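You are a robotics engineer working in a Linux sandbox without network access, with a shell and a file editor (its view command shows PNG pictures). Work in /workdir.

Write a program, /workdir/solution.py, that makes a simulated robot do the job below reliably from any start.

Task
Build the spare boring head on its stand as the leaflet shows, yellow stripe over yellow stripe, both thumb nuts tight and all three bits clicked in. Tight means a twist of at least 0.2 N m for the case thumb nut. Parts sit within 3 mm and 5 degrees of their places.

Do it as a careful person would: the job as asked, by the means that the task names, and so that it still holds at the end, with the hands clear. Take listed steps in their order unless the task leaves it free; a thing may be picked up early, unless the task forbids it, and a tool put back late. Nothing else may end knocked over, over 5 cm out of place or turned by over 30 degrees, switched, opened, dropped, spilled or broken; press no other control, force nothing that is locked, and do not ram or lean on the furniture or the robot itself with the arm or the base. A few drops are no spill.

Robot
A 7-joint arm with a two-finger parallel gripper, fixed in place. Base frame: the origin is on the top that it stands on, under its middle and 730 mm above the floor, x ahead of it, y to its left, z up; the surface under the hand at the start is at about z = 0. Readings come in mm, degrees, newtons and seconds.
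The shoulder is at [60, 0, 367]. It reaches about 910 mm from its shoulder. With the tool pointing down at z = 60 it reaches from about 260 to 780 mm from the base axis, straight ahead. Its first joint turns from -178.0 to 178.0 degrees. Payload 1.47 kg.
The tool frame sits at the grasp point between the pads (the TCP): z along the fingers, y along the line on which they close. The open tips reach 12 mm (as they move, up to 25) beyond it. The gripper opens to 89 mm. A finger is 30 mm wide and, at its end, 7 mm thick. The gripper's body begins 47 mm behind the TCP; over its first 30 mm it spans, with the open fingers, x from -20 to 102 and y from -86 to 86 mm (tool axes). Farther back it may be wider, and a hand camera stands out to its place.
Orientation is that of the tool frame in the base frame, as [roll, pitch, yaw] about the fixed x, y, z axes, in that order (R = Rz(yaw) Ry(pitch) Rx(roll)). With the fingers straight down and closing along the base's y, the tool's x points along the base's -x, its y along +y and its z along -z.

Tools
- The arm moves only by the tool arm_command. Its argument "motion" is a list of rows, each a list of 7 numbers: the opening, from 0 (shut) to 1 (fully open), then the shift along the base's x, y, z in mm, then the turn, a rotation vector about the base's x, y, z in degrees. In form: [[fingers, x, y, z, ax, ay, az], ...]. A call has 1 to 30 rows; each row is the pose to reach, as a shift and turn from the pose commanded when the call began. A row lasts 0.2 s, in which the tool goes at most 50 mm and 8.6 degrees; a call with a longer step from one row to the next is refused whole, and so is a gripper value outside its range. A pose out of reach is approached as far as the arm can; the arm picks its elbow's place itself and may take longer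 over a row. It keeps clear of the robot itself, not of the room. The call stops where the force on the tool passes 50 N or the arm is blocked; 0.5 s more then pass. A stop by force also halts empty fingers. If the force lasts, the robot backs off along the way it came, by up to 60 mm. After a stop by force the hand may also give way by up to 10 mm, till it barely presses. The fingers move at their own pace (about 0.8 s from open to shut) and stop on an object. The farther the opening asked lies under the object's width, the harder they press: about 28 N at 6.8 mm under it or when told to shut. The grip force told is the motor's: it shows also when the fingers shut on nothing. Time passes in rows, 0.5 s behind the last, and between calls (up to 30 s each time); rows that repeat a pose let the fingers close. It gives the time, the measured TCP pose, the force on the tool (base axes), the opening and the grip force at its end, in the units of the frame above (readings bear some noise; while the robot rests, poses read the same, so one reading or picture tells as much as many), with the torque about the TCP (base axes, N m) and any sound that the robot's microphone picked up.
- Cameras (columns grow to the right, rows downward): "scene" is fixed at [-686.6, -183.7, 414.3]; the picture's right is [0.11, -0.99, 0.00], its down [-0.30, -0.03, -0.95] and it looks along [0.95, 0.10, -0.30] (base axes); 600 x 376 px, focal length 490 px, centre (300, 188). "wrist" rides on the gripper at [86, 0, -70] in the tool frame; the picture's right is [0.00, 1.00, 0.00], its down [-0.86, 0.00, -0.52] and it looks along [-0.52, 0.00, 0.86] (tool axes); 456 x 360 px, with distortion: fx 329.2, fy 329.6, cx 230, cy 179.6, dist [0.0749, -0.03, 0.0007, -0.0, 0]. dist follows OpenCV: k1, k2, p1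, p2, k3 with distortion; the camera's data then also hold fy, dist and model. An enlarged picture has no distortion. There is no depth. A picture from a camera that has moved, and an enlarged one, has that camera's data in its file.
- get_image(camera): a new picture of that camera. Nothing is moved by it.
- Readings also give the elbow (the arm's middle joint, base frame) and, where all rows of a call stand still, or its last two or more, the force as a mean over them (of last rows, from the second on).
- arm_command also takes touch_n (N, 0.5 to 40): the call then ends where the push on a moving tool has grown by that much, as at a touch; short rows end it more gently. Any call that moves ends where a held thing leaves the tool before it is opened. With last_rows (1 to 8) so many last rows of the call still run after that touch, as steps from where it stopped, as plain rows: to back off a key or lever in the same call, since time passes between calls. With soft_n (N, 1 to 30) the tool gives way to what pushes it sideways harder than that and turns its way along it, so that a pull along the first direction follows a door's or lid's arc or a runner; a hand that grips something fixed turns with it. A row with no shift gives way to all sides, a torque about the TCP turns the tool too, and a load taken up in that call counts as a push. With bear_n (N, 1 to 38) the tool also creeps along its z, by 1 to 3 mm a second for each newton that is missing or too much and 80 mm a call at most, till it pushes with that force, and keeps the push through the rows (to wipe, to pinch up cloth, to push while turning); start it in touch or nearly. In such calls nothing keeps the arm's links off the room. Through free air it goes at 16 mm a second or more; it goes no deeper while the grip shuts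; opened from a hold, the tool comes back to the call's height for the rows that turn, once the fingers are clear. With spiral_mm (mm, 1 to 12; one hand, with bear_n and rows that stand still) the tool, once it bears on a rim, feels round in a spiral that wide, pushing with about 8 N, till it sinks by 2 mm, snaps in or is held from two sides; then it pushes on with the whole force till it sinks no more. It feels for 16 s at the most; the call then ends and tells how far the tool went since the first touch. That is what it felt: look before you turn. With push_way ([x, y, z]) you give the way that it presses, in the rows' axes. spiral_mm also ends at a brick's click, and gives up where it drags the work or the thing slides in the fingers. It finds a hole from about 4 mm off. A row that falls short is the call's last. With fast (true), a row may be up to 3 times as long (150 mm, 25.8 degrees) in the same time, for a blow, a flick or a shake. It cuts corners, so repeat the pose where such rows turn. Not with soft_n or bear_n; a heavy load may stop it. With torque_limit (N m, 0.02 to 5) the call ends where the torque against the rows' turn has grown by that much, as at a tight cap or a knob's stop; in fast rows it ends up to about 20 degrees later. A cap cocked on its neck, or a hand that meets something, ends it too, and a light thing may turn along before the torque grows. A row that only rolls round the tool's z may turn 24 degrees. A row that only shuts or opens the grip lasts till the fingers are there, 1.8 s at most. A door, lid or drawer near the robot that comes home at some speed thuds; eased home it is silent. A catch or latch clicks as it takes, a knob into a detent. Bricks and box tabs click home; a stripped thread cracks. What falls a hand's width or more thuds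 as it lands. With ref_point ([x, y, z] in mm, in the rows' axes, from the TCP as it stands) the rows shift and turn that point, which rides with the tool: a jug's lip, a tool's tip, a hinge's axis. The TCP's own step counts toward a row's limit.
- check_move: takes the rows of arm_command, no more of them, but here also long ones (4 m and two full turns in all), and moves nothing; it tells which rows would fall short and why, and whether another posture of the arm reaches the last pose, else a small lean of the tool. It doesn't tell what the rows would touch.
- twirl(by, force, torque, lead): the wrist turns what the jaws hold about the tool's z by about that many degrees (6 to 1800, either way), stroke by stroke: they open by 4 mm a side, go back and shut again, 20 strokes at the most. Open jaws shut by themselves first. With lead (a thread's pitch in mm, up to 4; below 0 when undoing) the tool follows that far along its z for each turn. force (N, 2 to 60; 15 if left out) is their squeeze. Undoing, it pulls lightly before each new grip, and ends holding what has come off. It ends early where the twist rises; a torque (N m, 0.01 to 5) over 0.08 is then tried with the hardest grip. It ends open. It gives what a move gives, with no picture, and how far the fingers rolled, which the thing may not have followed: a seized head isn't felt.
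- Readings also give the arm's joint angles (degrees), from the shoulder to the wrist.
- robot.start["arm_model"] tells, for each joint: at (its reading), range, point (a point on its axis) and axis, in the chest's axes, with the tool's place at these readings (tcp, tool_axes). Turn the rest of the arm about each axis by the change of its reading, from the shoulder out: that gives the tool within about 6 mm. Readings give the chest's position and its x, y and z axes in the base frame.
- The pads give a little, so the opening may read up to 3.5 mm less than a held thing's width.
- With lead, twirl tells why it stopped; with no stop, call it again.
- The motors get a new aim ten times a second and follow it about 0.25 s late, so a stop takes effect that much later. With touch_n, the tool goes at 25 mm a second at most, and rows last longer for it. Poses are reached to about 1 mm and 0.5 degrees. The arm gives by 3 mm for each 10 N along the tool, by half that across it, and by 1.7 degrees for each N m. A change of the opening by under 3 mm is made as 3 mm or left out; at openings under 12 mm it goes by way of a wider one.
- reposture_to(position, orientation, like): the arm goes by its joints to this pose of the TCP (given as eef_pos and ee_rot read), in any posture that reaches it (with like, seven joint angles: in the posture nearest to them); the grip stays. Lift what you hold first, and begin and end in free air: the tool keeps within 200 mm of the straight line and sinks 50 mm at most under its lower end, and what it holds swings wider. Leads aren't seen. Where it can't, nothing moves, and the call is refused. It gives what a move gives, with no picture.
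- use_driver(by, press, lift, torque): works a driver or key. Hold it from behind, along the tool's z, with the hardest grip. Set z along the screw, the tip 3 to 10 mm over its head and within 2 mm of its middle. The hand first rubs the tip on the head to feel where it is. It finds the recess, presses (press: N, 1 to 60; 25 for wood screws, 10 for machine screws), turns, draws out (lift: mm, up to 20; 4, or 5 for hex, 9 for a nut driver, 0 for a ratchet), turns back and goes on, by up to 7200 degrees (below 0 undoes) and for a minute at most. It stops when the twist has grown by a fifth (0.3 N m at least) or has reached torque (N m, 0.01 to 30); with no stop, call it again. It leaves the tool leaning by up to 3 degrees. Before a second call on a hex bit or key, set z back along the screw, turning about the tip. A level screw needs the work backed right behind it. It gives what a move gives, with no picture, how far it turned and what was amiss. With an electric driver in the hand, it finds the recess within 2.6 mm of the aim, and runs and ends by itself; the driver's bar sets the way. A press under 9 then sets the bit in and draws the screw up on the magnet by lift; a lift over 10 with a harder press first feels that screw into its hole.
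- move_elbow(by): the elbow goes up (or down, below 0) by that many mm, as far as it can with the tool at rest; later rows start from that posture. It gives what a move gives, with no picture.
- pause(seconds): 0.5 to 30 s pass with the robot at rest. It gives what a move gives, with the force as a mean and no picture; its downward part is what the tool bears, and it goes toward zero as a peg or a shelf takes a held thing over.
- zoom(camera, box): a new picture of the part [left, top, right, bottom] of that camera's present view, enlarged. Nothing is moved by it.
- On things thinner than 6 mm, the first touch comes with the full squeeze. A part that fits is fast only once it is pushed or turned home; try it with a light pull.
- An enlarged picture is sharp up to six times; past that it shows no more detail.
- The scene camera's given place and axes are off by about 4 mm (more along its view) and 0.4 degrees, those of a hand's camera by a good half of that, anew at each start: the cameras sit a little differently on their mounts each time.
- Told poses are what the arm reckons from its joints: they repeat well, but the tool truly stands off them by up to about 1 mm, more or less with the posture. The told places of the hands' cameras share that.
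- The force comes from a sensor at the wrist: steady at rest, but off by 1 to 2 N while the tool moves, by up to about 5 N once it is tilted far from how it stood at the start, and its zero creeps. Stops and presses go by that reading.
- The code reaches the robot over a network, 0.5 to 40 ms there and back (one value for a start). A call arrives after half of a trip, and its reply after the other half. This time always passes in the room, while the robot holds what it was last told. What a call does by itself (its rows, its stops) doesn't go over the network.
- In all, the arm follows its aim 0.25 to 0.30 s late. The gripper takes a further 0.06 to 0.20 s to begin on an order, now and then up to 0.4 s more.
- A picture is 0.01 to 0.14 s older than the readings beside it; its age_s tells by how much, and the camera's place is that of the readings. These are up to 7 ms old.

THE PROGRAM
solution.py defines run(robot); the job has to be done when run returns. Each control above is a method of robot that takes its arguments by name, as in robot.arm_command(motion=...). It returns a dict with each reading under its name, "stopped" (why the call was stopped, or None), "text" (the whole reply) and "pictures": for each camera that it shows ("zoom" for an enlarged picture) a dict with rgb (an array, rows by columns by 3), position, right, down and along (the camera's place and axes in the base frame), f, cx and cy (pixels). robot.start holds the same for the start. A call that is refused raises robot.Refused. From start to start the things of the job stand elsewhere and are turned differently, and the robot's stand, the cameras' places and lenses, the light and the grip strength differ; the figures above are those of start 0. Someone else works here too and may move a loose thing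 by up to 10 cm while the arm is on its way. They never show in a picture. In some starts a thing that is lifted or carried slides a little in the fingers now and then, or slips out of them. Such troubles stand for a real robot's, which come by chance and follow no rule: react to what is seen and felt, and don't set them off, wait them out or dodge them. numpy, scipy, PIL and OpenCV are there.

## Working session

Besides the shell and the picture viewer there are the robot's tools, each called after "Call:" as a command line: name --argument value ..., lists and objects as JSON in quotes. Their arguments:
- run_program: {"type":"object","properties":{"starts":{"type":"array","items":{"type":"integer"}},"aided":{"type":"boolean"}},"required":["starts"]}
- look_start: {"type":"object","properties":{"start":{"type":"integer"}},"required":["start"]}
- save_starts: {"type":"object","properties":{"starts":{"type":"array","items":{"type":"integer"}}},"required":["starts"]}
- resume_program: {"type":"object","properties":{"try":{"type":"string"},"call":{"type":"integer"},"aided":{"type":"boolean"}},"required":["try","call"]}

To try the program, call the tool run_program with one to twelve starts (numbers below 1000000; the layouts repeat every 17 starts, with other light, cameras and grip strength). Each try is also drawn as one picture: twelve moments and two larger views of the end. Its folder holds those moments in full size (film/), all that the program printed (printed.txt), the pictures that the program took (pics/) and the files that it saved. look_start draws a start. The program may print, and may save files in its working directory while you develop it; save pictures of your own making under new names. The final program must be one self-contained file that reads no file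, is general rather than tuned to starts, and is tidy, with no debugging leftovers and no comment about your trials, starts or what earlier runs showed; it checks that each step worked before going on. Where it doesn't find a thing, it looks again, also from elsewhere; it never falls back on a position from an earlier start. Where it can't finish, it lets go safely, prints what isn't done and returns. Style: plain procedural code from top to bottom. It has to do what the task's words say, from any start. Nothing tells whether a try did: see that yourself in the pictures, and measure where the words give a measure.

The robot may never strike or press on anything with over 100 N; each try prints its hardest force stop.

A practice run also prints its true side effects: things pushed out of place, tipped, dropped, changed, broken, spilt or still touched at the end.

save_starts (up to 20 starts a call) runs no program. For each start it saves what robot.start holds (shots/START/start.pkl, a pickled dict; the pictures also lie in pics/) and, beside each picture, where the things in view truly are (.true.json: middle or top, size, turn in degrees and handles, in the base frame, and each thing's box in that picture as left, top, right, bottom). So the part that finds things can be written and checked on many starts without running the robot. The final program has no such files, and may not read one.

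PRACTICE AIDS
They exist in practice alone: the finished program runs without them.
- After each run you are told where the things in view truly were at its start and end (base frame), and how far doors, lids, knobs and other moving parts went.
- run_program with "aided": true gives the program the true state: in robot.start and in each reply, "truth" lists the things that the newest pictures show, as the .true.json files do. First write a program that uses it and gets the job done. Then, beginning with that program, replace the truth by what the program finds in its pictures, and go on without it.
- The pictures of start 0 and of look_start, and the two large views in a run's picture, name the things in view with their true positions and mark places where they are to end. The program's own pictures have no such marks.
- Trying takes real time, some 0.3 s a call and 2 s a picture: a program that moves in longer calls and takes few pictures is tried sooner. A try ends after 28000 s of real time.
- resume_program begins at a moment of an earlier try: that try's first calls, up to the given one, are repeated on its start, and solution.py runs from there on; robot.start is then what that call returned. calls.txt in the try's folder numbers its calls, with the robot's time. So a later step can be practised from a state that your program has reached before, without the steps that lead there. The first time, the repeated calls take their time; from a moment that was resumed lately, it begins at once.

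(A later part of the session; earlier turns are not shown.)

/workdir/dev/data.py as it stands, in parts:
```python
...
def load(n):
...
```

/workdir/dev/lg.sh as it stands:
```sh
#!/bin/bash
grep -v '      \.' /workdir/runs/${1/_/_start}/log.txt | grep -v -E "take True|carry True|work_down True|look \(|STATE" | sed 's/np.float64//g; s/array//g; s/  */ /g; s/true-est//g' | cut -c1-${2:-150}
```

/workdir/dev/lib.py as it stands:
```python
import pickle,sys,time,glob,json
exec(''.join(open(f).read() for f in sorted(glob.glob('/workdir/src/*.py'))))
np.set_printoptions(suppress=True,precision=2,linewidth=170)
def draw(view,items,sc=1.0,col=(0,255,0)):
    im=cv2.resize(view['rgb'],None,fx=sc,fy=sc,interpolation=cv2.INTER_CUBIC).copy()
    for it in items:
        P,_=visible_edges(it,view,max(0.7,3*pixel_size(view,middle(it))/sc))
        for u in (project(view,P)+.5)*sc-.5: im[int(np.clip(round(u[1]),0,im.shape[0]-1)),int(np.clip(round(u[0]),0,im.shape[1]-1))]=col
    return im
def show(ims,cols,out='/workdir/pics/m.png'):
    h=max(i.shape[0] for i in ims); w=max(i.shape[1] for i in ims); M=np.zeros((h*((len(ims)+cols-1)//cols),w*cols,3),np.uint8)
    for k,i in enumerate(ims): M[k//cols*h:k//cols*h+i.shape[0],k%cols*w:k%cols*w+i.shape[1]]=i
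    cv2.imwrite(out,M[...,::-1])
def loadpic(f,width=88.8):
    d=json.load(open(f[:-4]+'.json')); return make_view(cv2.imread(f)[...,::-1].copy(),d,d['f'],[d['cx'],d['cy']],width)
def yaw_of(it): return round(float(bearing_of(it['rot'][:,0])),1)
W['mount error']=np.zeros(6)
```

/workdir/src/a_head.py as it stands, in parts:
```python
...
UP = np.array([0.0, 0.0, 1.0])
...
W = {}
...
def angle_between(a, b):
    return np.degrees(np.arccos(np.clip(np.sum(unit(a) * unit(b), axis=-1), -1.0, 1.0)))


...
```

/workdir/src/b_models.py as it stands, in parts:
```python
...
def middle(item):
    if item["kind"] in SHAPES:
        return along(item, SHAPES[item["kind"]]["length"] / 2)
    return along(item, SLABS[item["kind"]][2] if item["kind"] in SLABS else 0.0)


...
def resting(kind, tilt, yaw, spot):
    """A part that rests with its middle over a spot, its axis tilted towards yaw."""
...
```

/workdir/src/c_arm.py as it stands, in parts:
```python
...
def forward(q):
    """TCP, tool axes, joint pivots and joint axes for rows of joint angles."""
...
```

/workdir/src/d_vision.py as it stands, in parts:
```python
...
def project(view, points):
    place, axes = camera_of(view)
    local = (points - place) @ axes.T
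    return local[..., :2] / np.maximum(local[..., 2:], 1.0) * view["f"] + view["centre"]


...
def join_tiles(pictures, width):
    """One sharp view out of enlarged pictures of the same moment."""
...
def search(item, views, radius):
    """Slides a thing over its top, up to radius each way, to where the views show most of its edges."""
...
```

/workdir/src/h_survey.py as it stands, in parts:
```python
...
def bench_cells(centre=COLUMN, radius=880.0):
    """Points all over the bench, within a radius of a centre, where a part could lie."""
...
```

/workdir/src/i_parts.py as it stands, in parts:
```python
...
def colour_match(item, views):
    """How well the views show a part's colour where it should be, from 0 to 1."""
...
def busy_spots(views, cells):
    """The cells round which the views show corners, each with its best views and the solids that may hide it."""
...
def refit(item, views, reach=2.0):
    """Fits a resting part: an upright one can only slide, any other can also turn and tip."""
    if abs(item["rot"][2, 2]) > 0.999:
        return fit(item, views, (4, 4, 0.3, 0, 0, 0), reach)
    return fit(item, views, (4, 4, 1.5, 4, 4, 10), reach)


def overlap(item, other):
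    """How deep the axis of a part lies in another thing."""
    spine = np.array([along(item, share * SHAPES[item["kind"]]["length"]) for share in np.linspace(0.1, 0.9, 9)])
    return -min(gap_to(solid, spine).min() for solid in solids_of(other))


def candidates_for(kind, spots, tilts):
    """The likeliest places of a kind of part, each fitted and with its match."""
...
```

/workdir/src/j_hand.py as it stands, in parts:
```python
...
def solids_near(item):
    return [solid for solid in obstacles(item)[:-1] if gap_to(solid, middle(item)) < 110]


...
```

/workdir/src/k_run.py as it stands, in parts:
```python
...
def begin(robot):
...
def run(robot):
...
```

View /workdir/runs/041_start0/film.png

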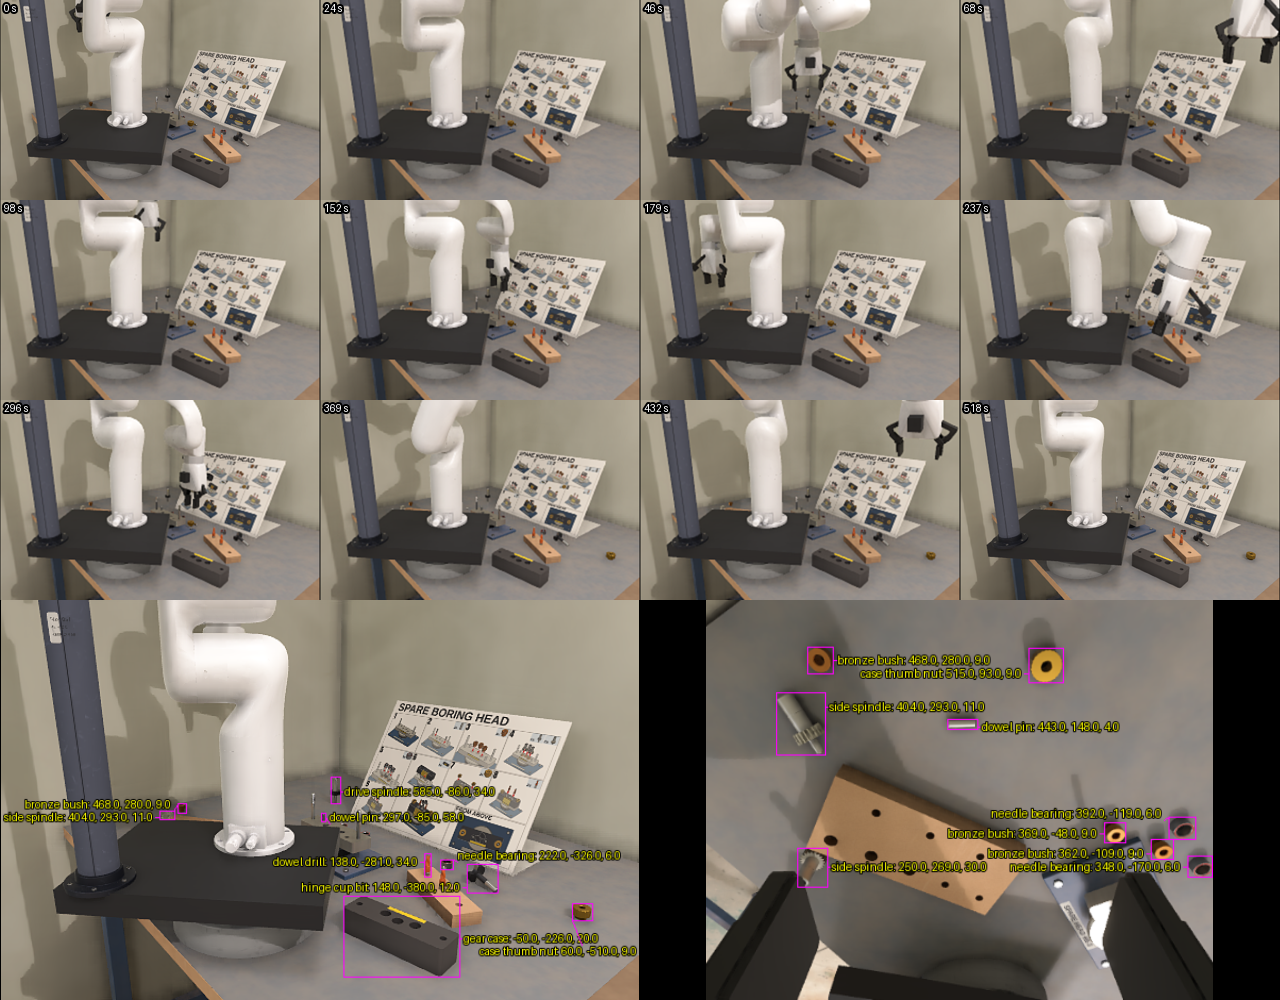

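```bash
cd /workdir && cat > dev/off.py <<'EOF'
exec(open('/workdir/dev/lib.py').read())
class Rb: pass
def state(run, call):
    n=int(run.split('start')[1])%17
    r=Rb(); r.start=pickle.load(open(f'/workdir/shots/{n}/start.pkl','rb')); begin(r)
    w,d=pickle.load(open(f'/workdir/runs/{run}/state_{call}.pkl','rb')); W.update(w); W['now']=dict(W['now']); return d
def setq(q,width=None):
    p,rot,_,_=forward(np.array(q,float)); W['now'].update({'joint angles':list(q),'eef_pos':p[0].tolist(),'ee_rot':Rotation.from_matrix(rot[0]).as_euler('xyz',degrees=True).tolist()}); W['aim']=p[0],rot[0]
    if width: W['now']['grip_width']=width
EOF
cat > /tmp/a.py <<'EOF'
exec(open('/workdir/dev/off.py').read())
state('041_start0',246)
print(W['limits'])
for a,b in (([-77,-35,30,134,-41,81,-115],[-75,-41,63,144,-80,77,-114]),([46,-4,-57,144,-74,-5,-44],[29,23,-28,135,-33,-30,-25])):
    q=np.linspace(a,b,5); p,rot,piv,_=forward(q)
    for k in range(5): print(q[k],'tcp',p[k].round(),'z',rot[k][:,2],'elbow',piv[k,3].round(),'wrist',piv[k,5].round())
for t in W['things']: print(t['kind'],middle(t).round(),round(angle_between(t['rot'][:,2],UP)), yaw_of(t))
print(W['bench'],len(W['walls']))
EOF
python3 /tmp/a.py; grep -h -B1 REFUSED runs/0{3,4}*/log.txt | cut -c1-200 | head -70
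```

```text
[[-175.  175.]
 [-116.  118.]
 [-175.  175.]
 [  -3.  181.]
 [-175.  175.]
 [ -95.  178.]
 [-175.  175.]]
[ -77.  -35.   30.  134.  -41.   81. -115.] tcp [ 160. -324.  489.] z [-0.67 -0.51 -0.54] elbow [ 56. 133. 633.] wrist [ 274. -142.  633.]
[ -76.5   -36.5    38.25  136.5   -50.75   80.   -114.75] tcp [ 197. -320.  511.] z [-0.67 -0.67 -0.32] elbow [ 59. 145. 627.] wrist [ 305. -105.  606.]
[ -76.   -38.    46.5  139.   -60.5   79.  -114.5] tcp [ 243. -307.  533.] z [-0.58 -0.81 -0.08] elbow [ 60. 157. 620.] wrist [328. -67. 576.]
[ -75.5   -39.5    54.75  141.5   -70.25   78.   -114.25] tcp [ 298. -283.  548.] z [-0.43 -0.89  0.15] elbow [ 61. 168. 612.] wrist [343. -29. 543.]
[ -75.  -41.   63.  144.  -80.   77. -114.] tcp [ 356. -247.  553.] z [-0.21 -0.91  0.35] elbow [ 60. 180. 604.] wrist [350.   7. 507.]
[ 46.  -4. -57. 144. -74.  -5. -44.] tcp [553.   5. 274.] z [ 0.65  0.01 -0.76] elbow [ 97. -25. 661.] wrist [367. -64. 440.]
[ 41.75   2.75 -49.75 141.75 -63.75 -11.25 -39.25] tcp [576.  35. 274.] z [ 0.67  0.06 -0.74] elbow [123.   2. 658.] wrist [385. -43. 429.]
[ 37.5   9.5 -42.5 139.5 -53.5 -17.5 -34.5] tcp [599.  64. 266.] z [ 0.69  0.11 -0.72] elbow [150.  24. 649.] wrist [401. -23. 408.]
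[ 33.25  16.25 -35.25 137.25 -43.25 -23.75 -29.75] tcp [619.  89. 252.] z [ 0.71  0.16 -0.69] elbow [180.  42. 636.] wrist [414.  -4. 379.]
[ 29.  23. -28. 135. -33. -30. -25.] tcp [637. 109. 232.] z [ 0.73  0.19 -0.65] elbow [209.  55. 618.] wrist [424.  14. 343.]
stand [ 253. -112.   56.] 0 44.9
leaflet [ 337. -284.    0.] 0 46.7
spindle holder [295. 155.  28.] 0 77.3
bit holder [  89. -302.   22.] 0 21.5
case [ -49. -227.   40.] 0 -125.2
bush [469. 280.   9.] 0 0.0
nut [516.  93.   9.] 0 0.0
bush [369. -49.   9.] 0 0.0
nut [ 283. -204.    9.] 0 0.0
bush [ 362. -109.    9.] 0 0.0
drive spindle [585. -86.  34.] 0 0.0
side spindle [250. 269.  29.] 0 0.0
bearing [ 224. -326.    6.] 0 0.0
drill [  89. -301.   34.] 0 0.0
bearing [ 348. -170.    6.] 0 0.0
bearing [ 392. -119.    6.] 0 0.0
drill [ 139. -281.   34.] 0 0.0
side spindle [404. 293.  11.] 97 -139.4
cup bit [ 150. -379.   12.] 73 36.1
pin [ 293. -220.    3.] 90 44.2
pin [297. -85.  58.] 0 44.9
[(array([-0.71, -0.71, -0.  ]), np.float64(413.4006959286457)), (array([0.71, 0.71, 0.  ]), np.float64(598.5993040713544)), (array([ 0.71, -0.71, -0.  ]), np.float64(699.8849024375963)), (array([-0.71,  0.71,  0.  ]), np.float64(120.11509756240366))] 2
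[93 54s]      . rep  [-27.5, -328.1, 324.9] F [ 0.3 -0.4  0.4] Mz 0.0 w 88.7 q [-104  -26   -1  142   -1   63   61] dq 1
[98 56s]    REFUSED reposture_to it found no way there; nothing moved
[99 56s]      . rep  [16.6, -337.2, 323.5] F [0.3 0.7 0.4] Mz 0.01 w 88.7 q [-95 -34  -2 152  -2  52  31] dq 2
[100 58s]    REFUSED reposture_to it found no way there; nothing moved
[101 58s]      . rep  [38.9, -339.2, 324.2] F [0.2 0.7 0.9] Mz 0.02 w 88.7 q [-92 -39  -2 156  -2  46  16] dq 1
[102 59s]    REFUSED reposture_to it found no way there; nothing moved
--
[1117 1371s]      . rep  [536.1, -275.6, 375.6] F [-0.6  0.1  0.7] Mz -0.01 w 88.7 q [-28  14  -3  91   1  75 114] dq 0
[1118 1373s]    REFUSED reposture_to it found no way there; nothing moved
[1119 1373s]      . rep  [278.3, -318.3, 398.5] F [-0.6  0.1  0.9] Mz -0.02 w 88.7 q [-59 -20  -3 126  12  72  14] dq 2
[1120 1376s]    REFUSED reposture_to it found no way there; nothing moved
[1121 1376s]    REFUSED reposture_to it found no way there; nothing moved
--
[942 1292s]   travel FAILED [  60. -340.  325.]
[943 1292s]    REFUSED reposture_to it found no way there; nothing moved
[944 1292s]      . rep  [52.9, -285.6, 328.1] F [-1.   1.2  1.5] Mz -0.01 w 88.7 q [-96 -40  -3 152  10  66 -12] dq 3
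[945 1294s]    REFUSED reposture_to it found no way there; nothing moved
[946 1294s]      . rep  [90.7, -263.6, 327.2] F [-0.9  0.7  2.3] Mz 0.0 w 88.7 q [-92 -47  -4 157  15  67 -47] dq 3
[947 1296s]    REFUSED reposture_to it found no way there; nothing moved
--
[307 340s]      . rep  [470.8, -178.7, 177.5] F [-0.9 -0.3 -0.2] Mz 0.01 w 18.8 q [ -4  51  -2  80 -30 106 153] dq 2
[308 341s]    REFUSED reposture_to it found no way there; nothing moved
--
[86 51s]      . rep  [23.3, -328.5, 449.7] F [-0.6  0.5 -0.4] Mz 0.0 w 88.7 q [-95 -29  -1 124  -1  85  89] dq 2
[87 54s]    REFUSED reposture_to it found no way there; nothing moved
[88 54s]      . rep  [260.2, -198.1, 337.6] F [-0.8  0.3  0. ] Mz -0.01 w 88.7 q [-93 -50  33 148  32  79  91] dq 3
[89 56s]    REFUSED reposture_to it found no way there; nothing moved
[90 56s]      . rep  [272.1, -147.0, 245.2] F [-0.7  0.3 -0.6] Mz -0.01 w 88.7 q [-92 -59  50 161  48  75  91] dq 3
[91 57s]    REFUSED reposture_to it found no way there; nothing moved
--
[86 51s]      . rep  [81.8, -329.7, 449.9] F [ 0.2 -0.5 -0.2] Mz 0.0 w 88.8 q [-84 -28  -1 123  -1  85  88] dq 2
[87 54s]    REFUSED reposture_to it found no way there; nothing moved
[88 54s]      . rep  [298.6, -158.8, 340.7] F [-0.7 -0.5 -0.2] Mz 0.0 w 88.8 q [-83 -49  34 148  33  79  90] dq 3
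[89 56s]    REFUSED reposture_to it found no way there; nothing moved
[90 56s]      . rep  [303.2, -105.2, 248.0] F [ 0.  -0.6 -0.3] Mz 0.01 w 88.8 q [-86 -63  54 159  52  79  87] dq 2
[91 57s]    REFUSED reposture_to it found no way there; nothing moved
--
[287 354s]      . rep  [95.2, -328.0, 450.3] F [-0.1 -0.1  0.6] Mz -0.02 w 18.8 q [ -79  -29   -3  124   -2   85 -116] dq 4
[288 358s]    REFUSED reposture_to it found no way there; nothing moved
[289 358s]    REFUSED reposture_to it found no way there; nothing moved
[290 358s]      . rep  [163.2, -323.6, 492.6] F [0.6 1.4 0.8] Mz 0.07 w 18.8 q [ -77  -35   30  134  -41   81 -115] dq 4
[291 360s]    REFUSED reposture_to it found no way there; nothing moved
--
[303 384s]   take True
[304 384s]    REFUSED reposture_to it found no way there; nothing moved
[305 384s]      . rep  [554.1, 6.9, 277.4] F [-0.4  0.  -0.4] Mz 0.09 w 8.0 q [ 46  -4 -57 144 -74  -5 -44] dq 2
[306 387s]    REFUSED reposture_to it found no way there; nothing moved
[307 387s]    REFUSED reposture_to it found no way there; nothing moved
--
[308 387s]      . arm  [554.1, 7.2, 317.6] F [-0.2 -0.2 -0.4] Mz 0.12 w 8.0
[309 388s]    REFUSED reposture_to it found no way there; nothing moved
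--
[77 44s]      . rep  [-144.3, -258.7, 450.0] F [-0.5  0.  -0.3] Mz 0.0 w 88.8 q [-125  -29   -3  124   -1   85   87] dq 3
[78 46s]    REFUSED reposture_to it found no way there; nothing moved
[79 46s]      . rep  [139.5, -282.5, 347.6] F [ 0.  -0.3 -0.2] Mz 0.01 w 88.8 q [-124  -49   34  146   33   79   89] dq 2
[80 48s]    REFUSED reposture_to it found no way there; nothing moved
[81 48s]      . rep  [184.8, -246.8, 253.5] F [-0.3 -0.3  0.1] Mz 0.0 w 88.8 q [-124  -59   53  158   50   76   89] dq 2
[82 49s]    REFUSED reposture_to it found no way there; nothing moved
--
[86 50s]      . rep  [81.1, -329.7, 449.7] F [-0.4  0.4  0. ] Mz 0.0 w 88.7 q [-85 -29  -1 124   0  85  88] dq 2
[87 53s]    REFUSED reposture_to it found no way there; nothing moved
[88 53s]      . rep  [298.9, -159.3, 341.4] F [0.  0.2 0. ] Mz 0.0 w 88.7 q [-86 -51  36 147  35  81  88] dq 1
[89 55s]    REFUSED reposture_to it found no way there; nothing moved
[90 55s]      . rep  [304.5, -107.5, 247.0] F [ 0.3 -0.1 -0.7] Mz 0.0 w 88.7 q [-84 -60  52 160  50  76  89] dq 3
[91 56s]    REFUSED reposture_to it found no way there; nothing moved
--
[542 626s]   take True
[543 626s]    REFUSED reposture_to it found no way there; nothing moved
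--
[585 674s]   take True
```

```bash
cd /workdir && python3 - <<'EOF'
import json,glob
for n in (5,12):
    T=[]
    for f in glob.glob(f'shots/{n}/pics/*.true.json'): T+=json.load(open(f))['things']
    print(n,[(t['name'][:12],t['centre'],t.get('tilt')) for t in T if t.get('tilt',0) and t.get('tilt',0)>3])
EOF
cat > /tmp/a.py <<'EOF'
exec(open('/workdir/dev/data.py').read())
for n in (5,12):
    hub,sv,truth=load(n)
    print(n,[(t['kind'],t['centre'],t.get('tilt'),t.get('yaw')) for t in truth if t['kind'] in ('pin','bush','nut')])
exec(open('/workdir/dev/off.py').read())
for run,c in (('041_start5',174),('041_start12',206)):
    state(run,c)
    print([(t['kind'][:6],middle(t).round().tolist(),round(angle_between(t['rot'][:,2],UP)), yaw_of(t)) for t in W['things']]); print(W['bench'],len(W['walls']))
EOF
python3 /tmp/a.py; ls runs/041_start5/pics | wc -l; ls runs/041_start5/pics | head -8; ls /tmp/*.pkl | head -50
```

```text
5 [('bronze bush', [285.0, -180.0, 9.0], 90), ('hinge cup bi', [48.0, -477.0, 12.0], 75), ('bronze bush', [285.0, -180.0, 9.0], 90), ('hinge cup bi', [48.0, -477.0, 12.0], 75)]
12 [('bronze bush', [163.0, 722.0, 9.0], 90), ('hinge cup bi', [402.0, 285.0, 12.0], 75), ('bronze bush', [163.0, 722.0, 9.0], 90), ('hinge cup bi', [402.0, 285.0, 12.0], 75)]
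5 [('bush', [285.0, -180.0, 9.0], 90, -20.0), ('pin', [420.0, -99.0, 14.0], 0, -158.0), ('nut', [120.0, -392.0, 9.0], 0, -88.0), ('nut', [360.0, -142.0, 9.0], 0, 61.0), ('bush', [341.0, 164.0, 9.0], 0, 72.0), ('bush', [185.0, 59.0, 9.0], 0, 7.0), ('pin', [211.0, 4.0, 14.0], 0, 38.0)]
12 [('bush', [285.0, 733.0, 9.0], 0, -112.0), ('nut', [409.0, 434.0, 9.0], 0, -148.0), ('nut', [210.0, 540.0, 9.0], 0, -172.0), ('pin', [211.0, 511.0, 9.0], 64, -178.0), ('bush', [281.0, 535.0, 9.0], 0, -63.0), ('bush', [163.0, 722.0, 9.0], 90, 175.0), ('pin', [229.0, 511.0, 4.0], 90, -100.0)]
[('stand', [147.0, -218.0, 56.0], 0, 45.0), ('leafle', [295.0, -329.0, 0.0], 0, 47.2), ('spindl', [293.0, -11.0, 28.0], 0, 44.1), ('bit ho', [20.0, -390.0, 22.0], 0, 48.5), ('case', [-130.0, -297.0, 40.0], 0, 45.0), ('nut', [359.0, -142.0, 9.0], 0, 0.0), ('nut', [119.0, -393.0, 9.0], 0, 0.0), ('drive ', [302.0, -175.0, 34.0], 0, 0.0), ('bush', [184.0, 58.0, 9.0], 0, 0.0), ('bush', [340.0, 163.0, 9.0], 0, 0.0), ('drill', [56.0, -349.0, 34.0], 0, 0.0), ('drill', [20.0, -390.0, 34.0], 0, 0.0), ('bearin', [-122.0, -418.0, 6.0], 0, 0.0), ('bearin', [-137.0, -477.0, 6.0], 0, 0.0), ('side s', [411.0, 56.0, 29.0], 0, 0.0), ('pin', [210.0, 3.0, 14.0], 0, 0.0), ('side s', [428.0, -60.0, 29.0], 0, 0.0), ('pin', [419.0, -100.0, 14.0], 0, 0.0), ('bearin', [53.0, -571.0, 6.0], 0, 0.0), ('cup bi', [48.0, -477.0, 11.0], 75, -7.4)]
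[(array([-0.71, -0.71, -0.  ]), np.float64(562.8828251132775)), (array([0.71, 0.71, 0.  ]), np.float64(449.1171748867226)), (array([ 0.71, -0.71, -0.  ]), np.float64(700.2484611148568)), (array([-0.71,  0.71,  0.  ]), np.float64(119.75153888514313))] 2
[('stand', [258.0, 398.0, 56.0], 0, 89.7), ('leafle', [469.0, 327.0, 0.0], 0, 95.8), ('spindl', [109.0, 553.0, 28.0], 0, 83.2), ('bit ho', [289.0, 185.0, 22.0], 0, 85.7), ('case', [60.0, 262.0, 40.0], 0, 86.0), ('nut', [409.0, 432.0, 9.0], 0, 0.0), ('bush', [286.0, 730.0, 9.0], 0, 0.0), ('bush', [281.0, 532.0, 9.0], 0, 0.0), ('nut', [210.0, 537.0, 9.0], 0, 0.0), ('drive ', [373.0, 692.0, 34.0], 0, 0.0), ('side s', [106.0, 707.0, 29.0], 0, 0.0), ('bearin', [373.0, 230.0, 6.0], 0, 0.0), ('bearin', [193.0, 139.0, 6.0], 0, 0.0), ('bearin', [172.0, 198.0, 6.0], 0, 0.0), ('drill', [293.0, 239.0, 34.0], 0, 0.0), ('drill', [288.0, 186.0, 34.0], 0, 0.0), ('cup bi', [400.0, 285.0, 11.0], 73, 105.2), ('bush', [162.0, 721.0, 9.0], 91, -97.7), ('side s', [377.0, 486.0, 30.0], 0, 0.0), ('pin', [229.0, 509.0, 5.0], 91, -14.0)]
[(array([-0.01, -1.  , -0.  ]), np.float64(116.28534251189552)), (array([0.01, 1.  , 0.  ]), np.float64(895.7146574881044)), (array([ 1.  , -0.01, -0.  ]), np.float64(698.0028396422284)), (array([-1.  ,  0.01,  0.  ]), np.float64(121.99716035777158))] 2
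550
000_scene.json
000_scene.png
000_wrist.json
000_wrist.png
002_zoom.json
002_zoom.png
003_zoom.json
003_zoom.png
/tmp/a.pkl
/tmp/b.pkl
/tmp/room0.pkl
/tmp/room1.pkl
/tmp/room10.pkl
/tmp/room11.pkl
/tmp/room12.pkl
/tmp/room13.pkl
/tmp/room14.pkl
/tmp/room15.pkl
/tmp/room16.pkl
/tmp/room2.pkl
/tmp/room3.pkl
/tmp/room4.pkl
/tmp/room5.pkl
/tmp/room6.pkl
/tmp/room7.pkl
/tmp/room8.pkl
/tmp/room9.pkl
/tmp/things0.pkl
/tmp/things1.pkl
/tmp/things10.pkl
/tmp/things11.pkl
/tmp/things12.pkl
/tmp/things13.pkl
/tmp/things14.pkl
/tmp/things15.pkl
/tmp/things16.pkl
/tmp/things2.pkl
/tmp/things3.pkl
/tmp/things4.pkl
/tmp/things5.pkl
/tmp/things6.pkl
/tmp/things7.pkl
/tmp/things8.pkl
/tmp/things9.pkl
```

```bash
cd /workdir && cat >> dev/off.py <<'EOF'
def pics_of(run, first=0, last=10**9):
    """all zoom pictures of a run: (number, view)"""
    out=[]
    for f in sorted(glob.glob(f'/workdir/runs/{run}/pics/*_zoom.png'), key=lambda f:int(f.split('/')[-1].split('_')[0])):
        k=int(f.split('/')[-1].split('_')[0])
        if first<=k<=last: out.append((k,f))
    return out
def crops(run, spot, radius=45, size=300, most=12, first=0, last=10**9):
    found=[]
    for k,f in pics_of(run, first, last):
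        d=json.load(open(f[:-4]+'.json')); l=np.array([d['right'],d['down'],d['along']])@(np.array(spot)-d['position'])
        if l[2]<50: continue
        u=l[:2]/l[2]*d['f']+[d['cx'],d['cy']]
        if 30<u[0]<426 and 30<u[1]<330: found.append((l[2]/d['f'],k,f,u))
    ims=[]
    for s,k,f,u in sorted(found)[:most]:
        im=cv2.imread(f)[...,::-1]; z=size/(2*radius/s)
        M=np.array([[z,0,size/2-z*u[0]],[0,z,size/2-z*u[1]]]); c=cv2.warpAffine(im,M,(size,size),flags=cv2.INTER_CUBIC)
        cv2.putText(c,f'{k} {s:.2f}',(4,14),0,.5,(0,255,0),1); ims.append(c)
    return ims
EOF
cat > /tmp/a.py <<'EOF'
exec(open('/workdir/dev/off.py').read())
print(json.load(open('/workdir/runs/041_start5/pics/002_zoom.json')), cv2.imread('/workdir/runs/041_start5/pics/002_zoom.png').shape)
show(crops('041_start5',[285,-180,9],most=8)+crops('041_start12',[215,515,9],most=8),4)
EOF
python3 /tmp/a.py
```

```text
{'position': [211.3, -42.1, 520.5], 'right': [-0.0525, 0.9987, 0.0001], 'down': [0.8546, 0.045, 0.5172], 'along': [0.5165, 0.0272, -0.8558], 'f': 641.4, 'cx': 438.1, 'cy': 343.3, 'age_s': 0.022} (360, 456, 3)
```

View /workdir/pics/m.png

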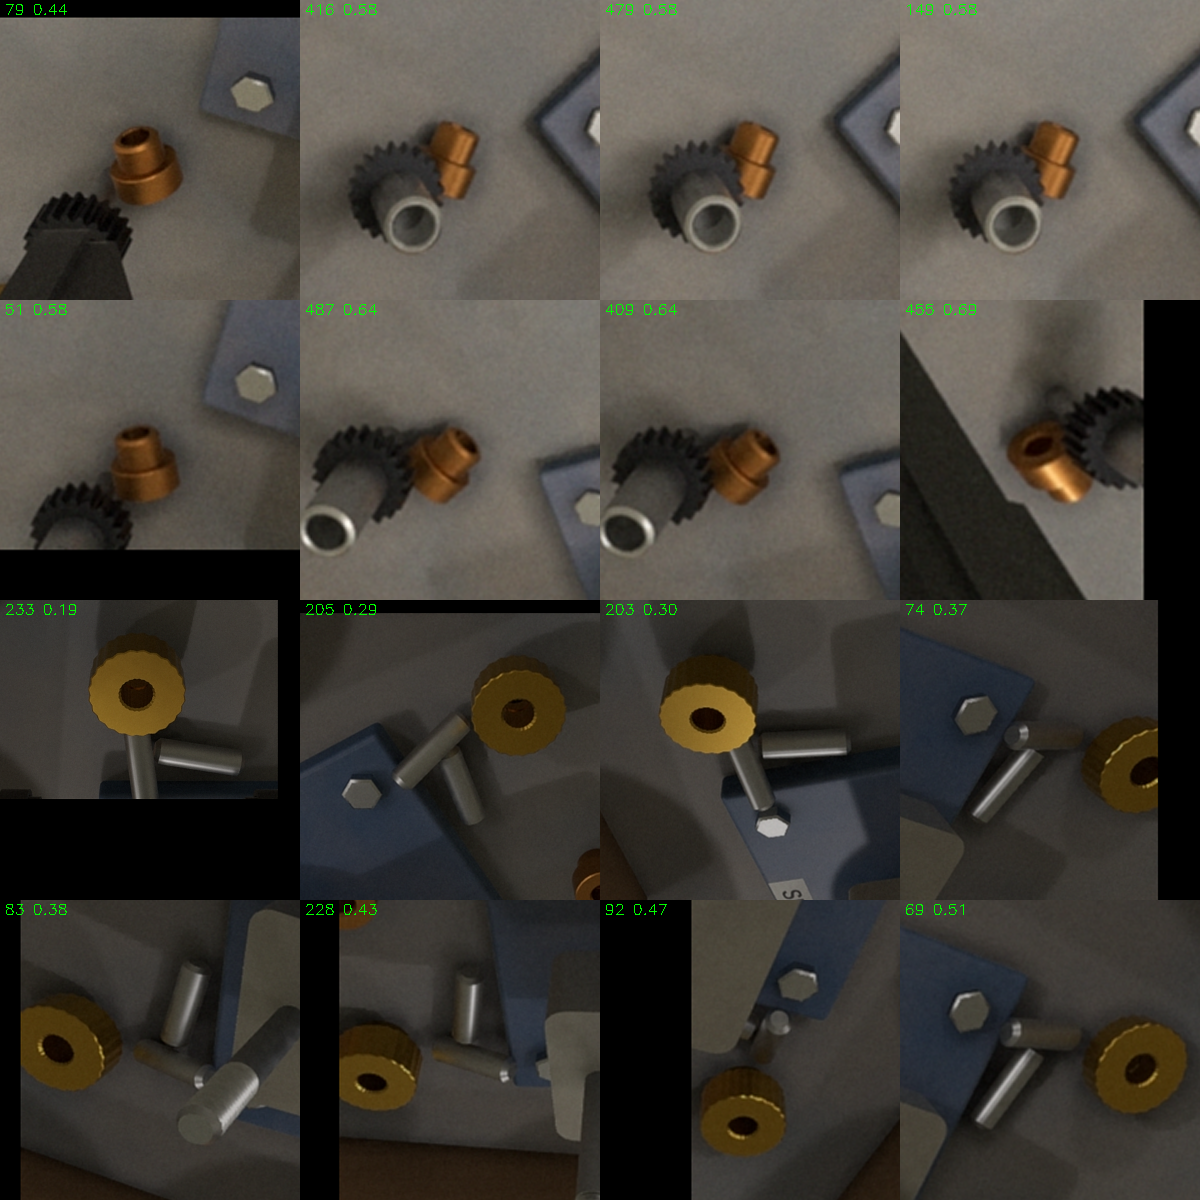

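```bash
cd /workdir && cat >> dev/off.py <<'EOF'
def views_of(run, first=0, last=10**9, width=88.8):
    """(number, view, wide?) for all looks of a run"""
    P=pics_of(run,first,last); out=[]; i=0
    while i<len(P):
        ds=[json.load(open(f[:-4]+'.json')) for k,f in P[i:i+4]]
        if len(ds)==4 and all(d['position']==ds[0]['position'] and abs(d['f']-ds[0]['f'])<1 for d in ds):
            out.append((P[i][0],join_tiles([dict(d,rgb=cv2.imread(f)[...,::-1].copy()) for d,(k,f) in zip(ds,P[i:i+4])],width),True)); i+=4
        else: out.append((P[i][0],loadpic(P[i][1],width),False)); i+=1
    return out
EOF
cat > /tmp/a.py <<'EOF'
exec(open('/workdir/dev/off.py').read())
state('041_start5',174)
V=views_of('041_start5',0,175); print([(k,w) for k,v,w in V])
sv=[v for k,v,w in V if w and k>82]
spot=np.array([285,-180,9.])
cells=bench_cells(spot,40.)
spots=busy_spots(sv,cells); print([(s[0],len(s[1])) for s in spots])
c=candidates_for('bush',spots,[90.,71.])
for it in c: print(middle(it),round(angle_between(it['rot'][:,2],UP)),round(it['match'],2),round(colour_match(it,spots[0][1]),2),round(max(overlap(it,o) for o in W['things']),1))
state('041_start12',206)
V=views_of('041_start12',0,210); print([(k,w) for k,v,w in V if not w])
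sv=[v for k,v,w in V if w and k>85]
spot=np.array([211,511,9.])
for views in (sv,[v for k,v,w in V if k in(203,205)]):
    cells=bench_cells(spot,40.)
    spots=busy_spots(views,cells); print([(s[0],len(s[1])) for s in spots])
    c=candidates_for('pin',spots,[22.,45.,66.])
    for it in c: print(middle(it),round(angle_between(it['rot'][:,2],UP)),round(it['match'],2),round(colour_match(it,spots[0][1]),2),round(max(overlap(it,o) for o in W['things']),1))
EOF
python3 /tmp/a.py
```

```text
[(2, False), (3, False), (4, False), (5, False), (7, False), (8, False), (9, False), (10, False), (13, False), (14, False), (15, False), (16, False), (18, False), (19, False), (20, False), (21, False), (23, False), (24, False), (25, False), (26, False), (29, False), (30, False), (31, False), (32, False), (34, False), (35, False), (36, False), (37, False), (39, False), (40, False), (41, False), (42, False), (45, False), (46, False), (47, False), (48, False), (51, False), (52, False), (53, False), (54, False), (56, False), (57, False), (58, False), (59, False), (62, False), (63, False), (64, False), (65, False), (67, False), (68, False), (69, False), (70, False), (72, False), (73, False), (74, False), (75, False), (78, False), (79, False), (80, False), (81, False), (93, False), (94, False), (95, False), (96, False), (98, False), (99, False), (100, False), (101, False), (103, False), (104, False), (105, False), (106, False), (109, False), (110, False), (111, False), (112, False), (114, False), (115, False), (116, False), (117, False), (120, False), (121, False), (122, False), (123, False), (125, False), (126, False), (127, False), (128, False), (131, False), (132, False), (133, False), (134, False), (136, False), (137, False), (138, False), (139, False), (142, False), (143, False), (144, False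), (145, False), (147, False), (148, False), (149, False), (150, False), (153, False), (154, False), (155, False), (156, False), (158, False), (159, False), (160, False), (161, False), (164, False), (165, False), (166, False), (167, False), (169, False), (170, False), (171, False), (172, False), (175, False)]
[]
[(2, False), (3, False), (4, False), (5, False), (7, False), (8, False), (9, False), (10, False), (13, False), (14, False), (15, False), (16, False), (18, False), (19, False), (20, False), (21, False), (23, False), (24, False), (25, False), (26, False), (29, False), (30, False), (31, False), (32, False), (34, False), (35, False), (36, False), (37, False), (39, False), (40, False), (41, False), (42, False), (45, False), (46, False), (47, False), (48, False), (51, False), (52, False), (53, False), (54, False), (56, False), (57, False), (58, False), (59, False), (62, False), (63, False), (64, False), (65, False), (67, False), (68, False), (69, False), (70, False), (72, False), (73, False), (74, False), (75, False), (78, False), (79, False), (80, False), (81, False), (83, False), (84, False), (85, False), (86, False), (89, False), (90, False), (91, False), (92, False), (96, False), (97, False), (98, False), (99, False), (101, False), (102, False), (103, False), (104, False), (107, False), (108, False), (109, False), (110, False), (112, False), (113, False), (114, False), (115, False), (118, False), (119, False), (120, False), (121, False), (123, False), (124, False), (125, False), (126, False), (129, False), (130, False), (131, False), (132, False), (134, False), (135, False), (136, False), (137, False), (140, False), (141, False), (142, False), (143, False), (145, False), (146, False), (147, False), (148, False), (151, False), (152, False), (153, False), (154, False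), (156, False), (157, False), (158, False), (159, False), (162, False), (163, False), (164, False), (165, False), (167, False), (168, False), (169, False), (170, False), (172, False), (173, False), (174, False), (175, False), (179, False), (181, False), (185, False), (187, False), (191, False), (193, False), (196, False), (200, False), (203, False), (205, False), (209, False)]
[]
[(array([211., 489.,  14.]), 2), (array([233., 489.,  14.]), 2), (array([211., 511.,  14.]), 2), (array([233., 511.,  14.]), 2), (array([211., 533.,  14.]), 2)]
[210.02 483.1   11.72] 49 0.46 1.0 4.4
[212.44 482.53  11.6 ] 47 0.39 1.0 4.1
[218.58 489.54   9.44] 65 0.37 1.0 4.1
[209.53 482.04  10.92] 47 0.46 1.0 4.9
[228.88 502.13   9.23] 66 0.41 1.0 -0.8
[204.8  502.37  11.82] 44 0.38 1.0 3.3
[219.84 520.69  12.41] 42 0.39 1.0 -2.1
[222.69 504.08  12.27] 43 0.37 1.0 -3.1
[229.63 510.71   8.06] 67 0.4 1.0 3.5
[232.   510.5   12.57] 45 0.43 1.0 3.7
[211.61 480.2    9.56] 67 0.38 1.0 4.9
[215.08 516.45  14.31] 21 0.42 1.0 0.5
```

```bash
cd /workdir && sed -i "s/abs(d\['f'\]-ds\[0\]\['f'\])<1 for/abs(d['f']-ds[0]['f'])<60 for/; s/d\['position'\]==ds\[0\]\['position'\]/np.allclose(d['position'],ds[0]['position'],atol=1)/" dev/off.py && cat > /tmp/a.py <<'EOF'
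exec(open('/workdir/dev/off.py').read())
state('041_start5',174)
V=views_of('041_start5',0,175)
sv=[v for k,v,w in V if w and k>82]; print(len(sv))
spot=np.array([285,-180,9.])
cells=bench_cells(spot,40.)
spots=busy_spots(sv,cells); print([(s[0][:2],len(s[1])) for s in spots])
c=candidates_for('bush',spots,[90.,71.])
for it in c[:6]: print(middle(it),round(angle_between(it['rot'][:,2],UP)),round(it['match'],2),round(colour_match(it,spots[0][1]),2),round(max(overlap(it,o) for o in W['things']),1))
state('041_start12',206)
V=views_of('041_start12',0,210)
sv=[v for k,v,w in V if w and k>85]
spot=np.array([211,511,9.])
cl=[v for k,v,w in V if k in(203,205)]
ims=[]
for views in (sv,cl):
    cells=bench_cells(spot,40.)
    spots=busy_spots(views,cells)
    c=candidates_for('pin',spots,[22.,45.,66.])
    for it in c[:0]: print(middle(it),round(angle_between(it['rot'][:,2],UP)),round(it['match'],2),round(colour_match(it,spots[0][1]),2),round(max(overlap(it,o) for o in W['things']),1))
    vs=spots[2][1]
    g=dict(resting('pin',66,-90,[211,510,0]),behind=spots[2][2],odd=0); s=search(g,vs[:3],12.); r=refit(s,vs)
    print('true guess',middle(s),s['match'],middle(r),r['match'],angle_between(r['rot'][:,2],UP),colour_match(r,vs),search(r,vs,1.5)['match'],max(overlap(r,o) for o in W['things']))
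ims=[draw(v,[r],1.3) for v in cl]; show(ims,2)
EOF
python3 /tmp/a.py
```

```text
15
[(array([ 263., -202.]), 4), (array([ 285., -202.]), 4), (array([ 263., -180.]), 4), (array([ 285., -180.]), 4), (array([ 307., -180.]), 4), (array([ 263., -158.]), 4), (array([ 285., -158.]), 4), (array([ 307., -158.]), 4)]
[ 286.59 -179.82    8.84] 70 0.27 0.95 -6.7
true guess [212.5  508.5    8.74] 0.2766226622662266 [212.84 508.36   9.63] 0.555842935971178 66.0546373147877 1.0 0.38751033912324234 -2.607286993065683
true guess [212.5  508.5    8.74] 0.3025 [212.61 509.33   9.77] 0.45675623164472023 65.1905844609987 1.0 0.3352205882352941 -2.8411794434112867
```

View /workdir/pics/m.png

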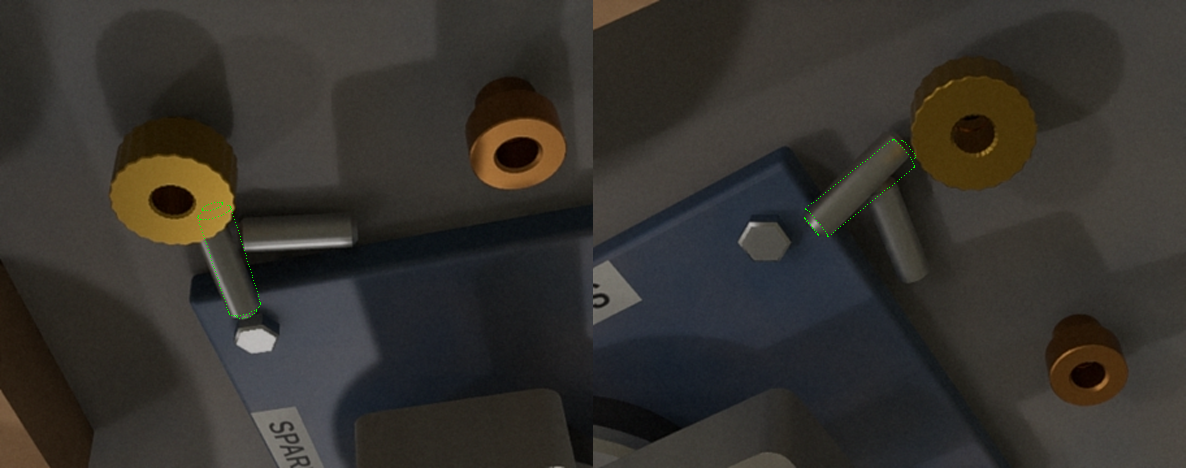

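```bash
cd /workdir && cat > /tmp/a.py <<'EOF'
exec(open('/workdir/dev/off.py').read())
state('041_start5',174)
V=views_of('041_start5',0,175)
sv=[v for k,v,w in V if w and k>82]
spot=np.array([285,-180,9.])
spots=busy_spots(sv,bench_cells(spot,5.)); vs=spots[0][1]
R=[]
for t in (90.,71.):
  for yaw in range(0,360,15):
    g=dict(resting('bush',t,yaw,[285,-180,0]),behind=spots[0][2],odd=0); s=search(g,vs[:3],12.); R.append((s['match'],t,yaw,s))
R.sort(key=lambda r:-r[0])
for m,t,yaw,s in R[:5]:
    r=refit(s,vs); s2=dict(s,behind=solids_near(s)); r2=refit(s2,vs)
    print(t,yaw,round(m,2),middle(s),'fit',round(r['match'],2),round(r2['match'],2),middle(r2),round(search(r2,vs,1.5)['match'],2),colour_match(r2,vs))
s=R[0][3]; r=refit(dict(s,behind=solids_near(s)),vs)
ims=[]
for v in vs:
    u=project(v,spot[None])[0].astype(int); im=draw(v,[r],3.); ims.append(im[max(u[1]*3-150,0):u[1]*3+150,max(u[0]*3-150,0):u[0]*3+150])
show(ims,4)
EOF
python3 /tmp/a.py
```

```text
71.0 315 0.25 [ 285.   -180.      8.98] fit 0.46 0.49 [ 284.56 -179.17    8.51] 0.28 1.0
90.0 150 0.25 [ 285.  -183.     9.5] fit 0.44 0.44 [ 285.74 -181.98    9.17] 0.24 0.9931506849315069
71.0 45 0.25 [ 285.   -181.5     8.98] fit 0.48 0.54 [ 284.99 -181.81    9.55] 0.28 1.0
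71.0 345 0.24 [ 280.5  -180.      8.98] fit 0.46 0.47 [ 280.79 -178.88    9.15] 0.24 1.0
71.0 300 0.23 [ 288.   -177.      8.98] fit 0.47 0.48 [ 287.69 -177.8     9.11] 0.19 1.0
```

View /workdir/pics/m.png

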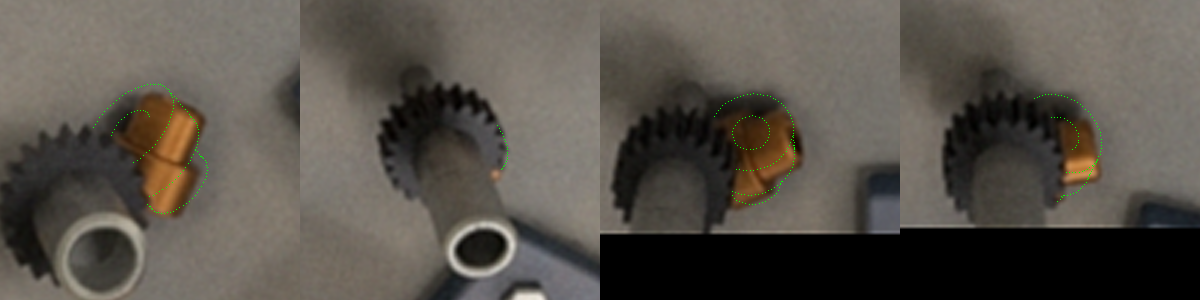

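```bash
cd /workdir && dev/lg.sh 041_9 170 | awk 'NR>8' | head -90; ls runs/041_start9/*.pkl | grep state
```

```text
[193 160s] inspect True
[198 166s] inspect True
[203 173s] inspect True
[208 180s] inspect True
[215 189s] inspect True
[215 189s] BENCH [ 2. 0.1 -1.3 -0.2 -0.3 -0.1] stand [ 253.3 -111.3 0. ] 45.48 0.82 None 16 [('bea', (0.59)), ('bea', (0.56)), ('bus', (0.57)), ('pin', (0.6)), ('cup', (0
[215 189s] plan ('pin', ([321.5, 211. , 13.9]), 0, ([ 0., 23., 4., 6.]), True, (5.4))
[226 209s] hold True 0.72 1 fit-nom [-0.1 0. -0. ] 0.1 NOM  [-0.7 -0.3 0.3] tilt 1 vs 0.2 NOW  [-0.7 -0.3 0.3] tilt 1 vs 0.2
[244 230s] height -0.3 0.83 SEAT  [ 0.1 -0.9 -0. ] tilt 0 vs 0.0
[244 230s] FILLED pin
[244 230s] plan ('pin', ([354.4, -50.1, 14.1]), 0, ([ 0., 23., -4., 6.]), True, (6.9))
[257 248s] hold True 0.73 1 fit-nom [ 0. -0. -0.2] 0.0 NOM  [-0.2 -0.4 -0.2] tilt 1 vs 0.0 NOW  [-0.2 -0.4 -0.2] tilt 1 vs 0.0
[279 273s] height -0.8 0.62 SEAT  [-0.7 0.6 -0. ] tilt 0 vs 0.0
[279 273s] FILLED pin
[279 273s] plan ('bush', ([407. , 243.8, 9. ]), 0, ([ 0. , 15.5, 0. , 4.5]), True, (5.5))
[291 292s] hold True 0.78 1 fit-nom [-0. -0. -0.1] 0.6 NOM  [-0.2 -0.7 0.1] tilt 0 vs 0.2 NOW  [-0.2 -0.7 0.1] tilt 0 vs 0.2
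[297 300s] height 0.2 0.93 SEAT  [-0.4 -0.5 0. ] tilt 0 vs 0.0
[297 300s] FILLED bush
[297 300s] plan ('bush', ([528.8, 121.7, 8.9]), 0, ([ 0. , 15.5, -4. , 4.5]), True, (6.7))
[311 320s] inspect True
[333 341s] look_for True
[333 341s] take False
[333 341s] plan ('bush', ([527.7, 65.6, 8.9]), 0, ([ 0. , 15.5, -4. , 4.5]), True, (6.8))
[345 362s] hold True 0.73 1 fit-nom [-0. 0. 0.4] 0.6 NOM  [-0.3 -0.2 0.8] tilt 0 vs 0.2 NOW  [-0.3 -0.2 0.8] tilt 0 vs 0.2
[351 369s] height 0.1 0.7 SEAT  [ 0. -0.9 0. ] tilt 0 vs 0.0
[351 369s] FILLED bush
[351 369s] plan ('bush', ([206.4, 78.5, 9.4]), 90, ([-105. , 13.3, 0. , 4.2]), False, (14.9))
[362 389s] hold True 0.8 1 fit-nom [-0.1 -0. 0.1] 0.1 NOM  [ 0.6 -0. 0.7] tilt 92 vs 89.9 NOW  [ 0.6 -0. 0.7] tilt 92 vs 89.9
[368 397s] plan ('bush', ([272.2, 303.1, 9.5]), 90, ([65. , 13.3, -1. , 2. ]), False, (16.4))
[380 416s] hold True 0.86 1 fit-nom [0.1 0.1 0.3] 0.4 NOM  [ 1.2 -1.2 1.9] tilt 2 vs 0.2 NOW  [ 1.2 -1.2 1.9] tilt 2 vs 0.2
[386 425s] plan ('bush', ([272.2, 303.1, 9. ]), 0, ([ 0. , 15.5, 0. , 4.5]), True, (5.5))
[397 444s] hold True 0.71 1 fit-nom [0.1 0.1 0.8] 1.1 NOM  [-0.9 -0.3 0.3] tilt 1 vs 0.1 NOW  [-0.9 -0.3 0.3] tilt 1 vs 0.1
[403 452s] height -0.3 0.85 SEAT  [-0.3 -0.6 0. ] tilt 0 vs 0.0
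[403 452s] FILLED bush
[403 452s] plan ('drive spindle', ([415.1, -77. , 33.8]), 0, ([ 0., 57., 0., 10.]), True, (3.0))
[414 469s] travel FAILED [ 255.3 -113.4 167.5]
[414 469s] carry False
[414 469s] put_aside [ 341.2 -106.2 12. ]
[419 473s] inspect True
[452 506s] inspect True
[452 506s] look_for True
[452 506s] plan ('drive spindle', ([ 397.7, -159.2, 12. ]), 98, ([-35. , 50.5, -2. , -4.8]), True, (10.9))
[464 528s] hold True 0.74 5 fit-nom [0.1 0.1 1.2] 0.1 NOM  [0.1 0.2 1.5] tilt 0 vs 0.1 NOW  [0.1 0.2 1.5] tilt 0 vs 0.1
[470 537s] height -0.9 0.76 SEAT  [-0.4 -0.5 -1. ] tilt 0 vs 0.0
[470 537s] FILLED drive spindle
[470 537s] plan ('side spindle', ([513.1, 11.3, 29.5]), 0, ([ 0., 48., -4., 10.]), True, (4.0))
[482 556s] hold True 0.71 1 fit-nom [-0.1 -0.1 -0.2] 0.2 NOM  [-0.3 -0.2 -0.2] tilt 0 vs 0.0 NOW  [-0.3 -0.2 -0.2] tilt 0 vs 0.0
[489 565s] height -1.8 0.76 SEAT  [ 0. 0.1 -0.5] tilt 0 vs 0.0
[489 565s] FILLED side spindle
[489 565s] plan ('side spindle', ([ 349.3, -103.8, 28. ]), 24, ([ 0., 48., 4., 10.]), True, (7.6))
[492 570s] look None
[497 577s] inspect True
[533 609s] inspect True
[533 609s] look_for True
[533 609s] take False
[533 609s] plan ('side spindle', ([ 302.6, -191.4, 10.3]), 99, ([65. , 41.5, 1. , -3.2]), False, (23.0))
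[543 626s] REFUSED reposture_to it found no way there; nothing moved
[544 629s] travel FAILED [ 101.8 -517.3 82.7]
[544 629s] carry False
[544 629s] put_aside [ 134. -428.2 12. ]
[549 635s] inspect True
[575 654s] inspect True
[575 654s] look_for True
[575 654s] plan ('side spindle', ([ 61.2, -509.3, 12.2]), 97, ([-35. , 41.5, -2. , -3.2]), True, (13.4))
[586 674s] REFUSED reposture_to it found no way there; nothing moved
[590 680s] hold True 0.62 5 fit-nom [ -9.3 -12.3 2.1] 19.0 NOM  [-0.4 0.5 0.2] tilt 1 vs 0.1 NOW  [-0.4 0.5 0.2] tilt 1 vs 0.1
[601 693s] height -0.8 0.69 SEAT  [-0.3 0.4 -0.5] tilt 0 vs 0.0
[601 693s] FILLED side spindle
[601 693s] plan ('bearing', ([ 93.3, -154.8, 6. ]), 0, ([-15. , 6. , -4. , -0.2]), False, (12.0))
[613 713s] travel FAILED [615.8 0. 59.8]
[613 713s] carry False
[613 713s] put_aside [461. -0.5 12. ]
[618 718s] inspect True
[722 783s] look_for True
[722 783s] plan ('bearing', ([ 235.1, -270.2, 6. ]), 0, ([0. , 8. , 0. , 4.5]), True, (5.7))
[733 806s] hold True 0.89 1 fit-nom [ 0.1 0.1 -0.2] 0.2 NOM  [0.3 0.1 0.1] tilt 0 vs 0.1 NOW  [0.3 0.1 0.1] tilt 0 vs 0.1
[745 826s] wobbled to 97.5
[750 831s] height 20.0 0.67 SEAT  [-0.4 0.5 22. ] tilt 0 vs 0.0
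[751 832s] press None
[752 832s] height 21.4 0.71 SEAT  [-0.4 0.5 22. ] tilt 0 vs 0.0
[753 834s] press None
[754 834s] height 21.4 0.71 SEAT  [-0.4 0.5 22. ] tilt 0 vs 0.0
[755 835s] press None
[756 835s] height 21.4 0.72 SEAT  [-0.4 0.5 22. ] tilt 0 vs 0.0
[756 835s] plan ('bearing', ([ 255.4, -113.5, 103.4]), 0, ([0. , 8. , 4. , 4.5]), True, (8.7))
[767 851s] hold True 0.89 5 fit-nom [-0. 0. 1.1] 0.6 NOM  [ 0.5 -0.3 1.3] tilt 1 vs 0.2 NOW  [ 0.5 -0.3 1.3] tilt 1 vs 0.2
[781 873s] wobbled to 97.2
[787 880s] height 23.2 0.74 SEAT  [-0.4 -0.5 23. ] tilt 1 vs 0.0
[788 881s] press None
[789 881s] height 23.2 0.76 SEAT  [-0.4 -0.5 23. ] tilt 1 vs 0.0
runs/041_start9/state_215.pkl
runs/041_start9/state_244.pkl
runs/041_start9/state_279.pkl
runs/041_start9/state_297.pkl
runs/041_start9/state_351.pkl
runs/041_start9/state_403.pkl
runs/041_start9/state_470.pkl
runs/041_start9/state_489.pkl
runs/041_start9/state_601.pkl
```

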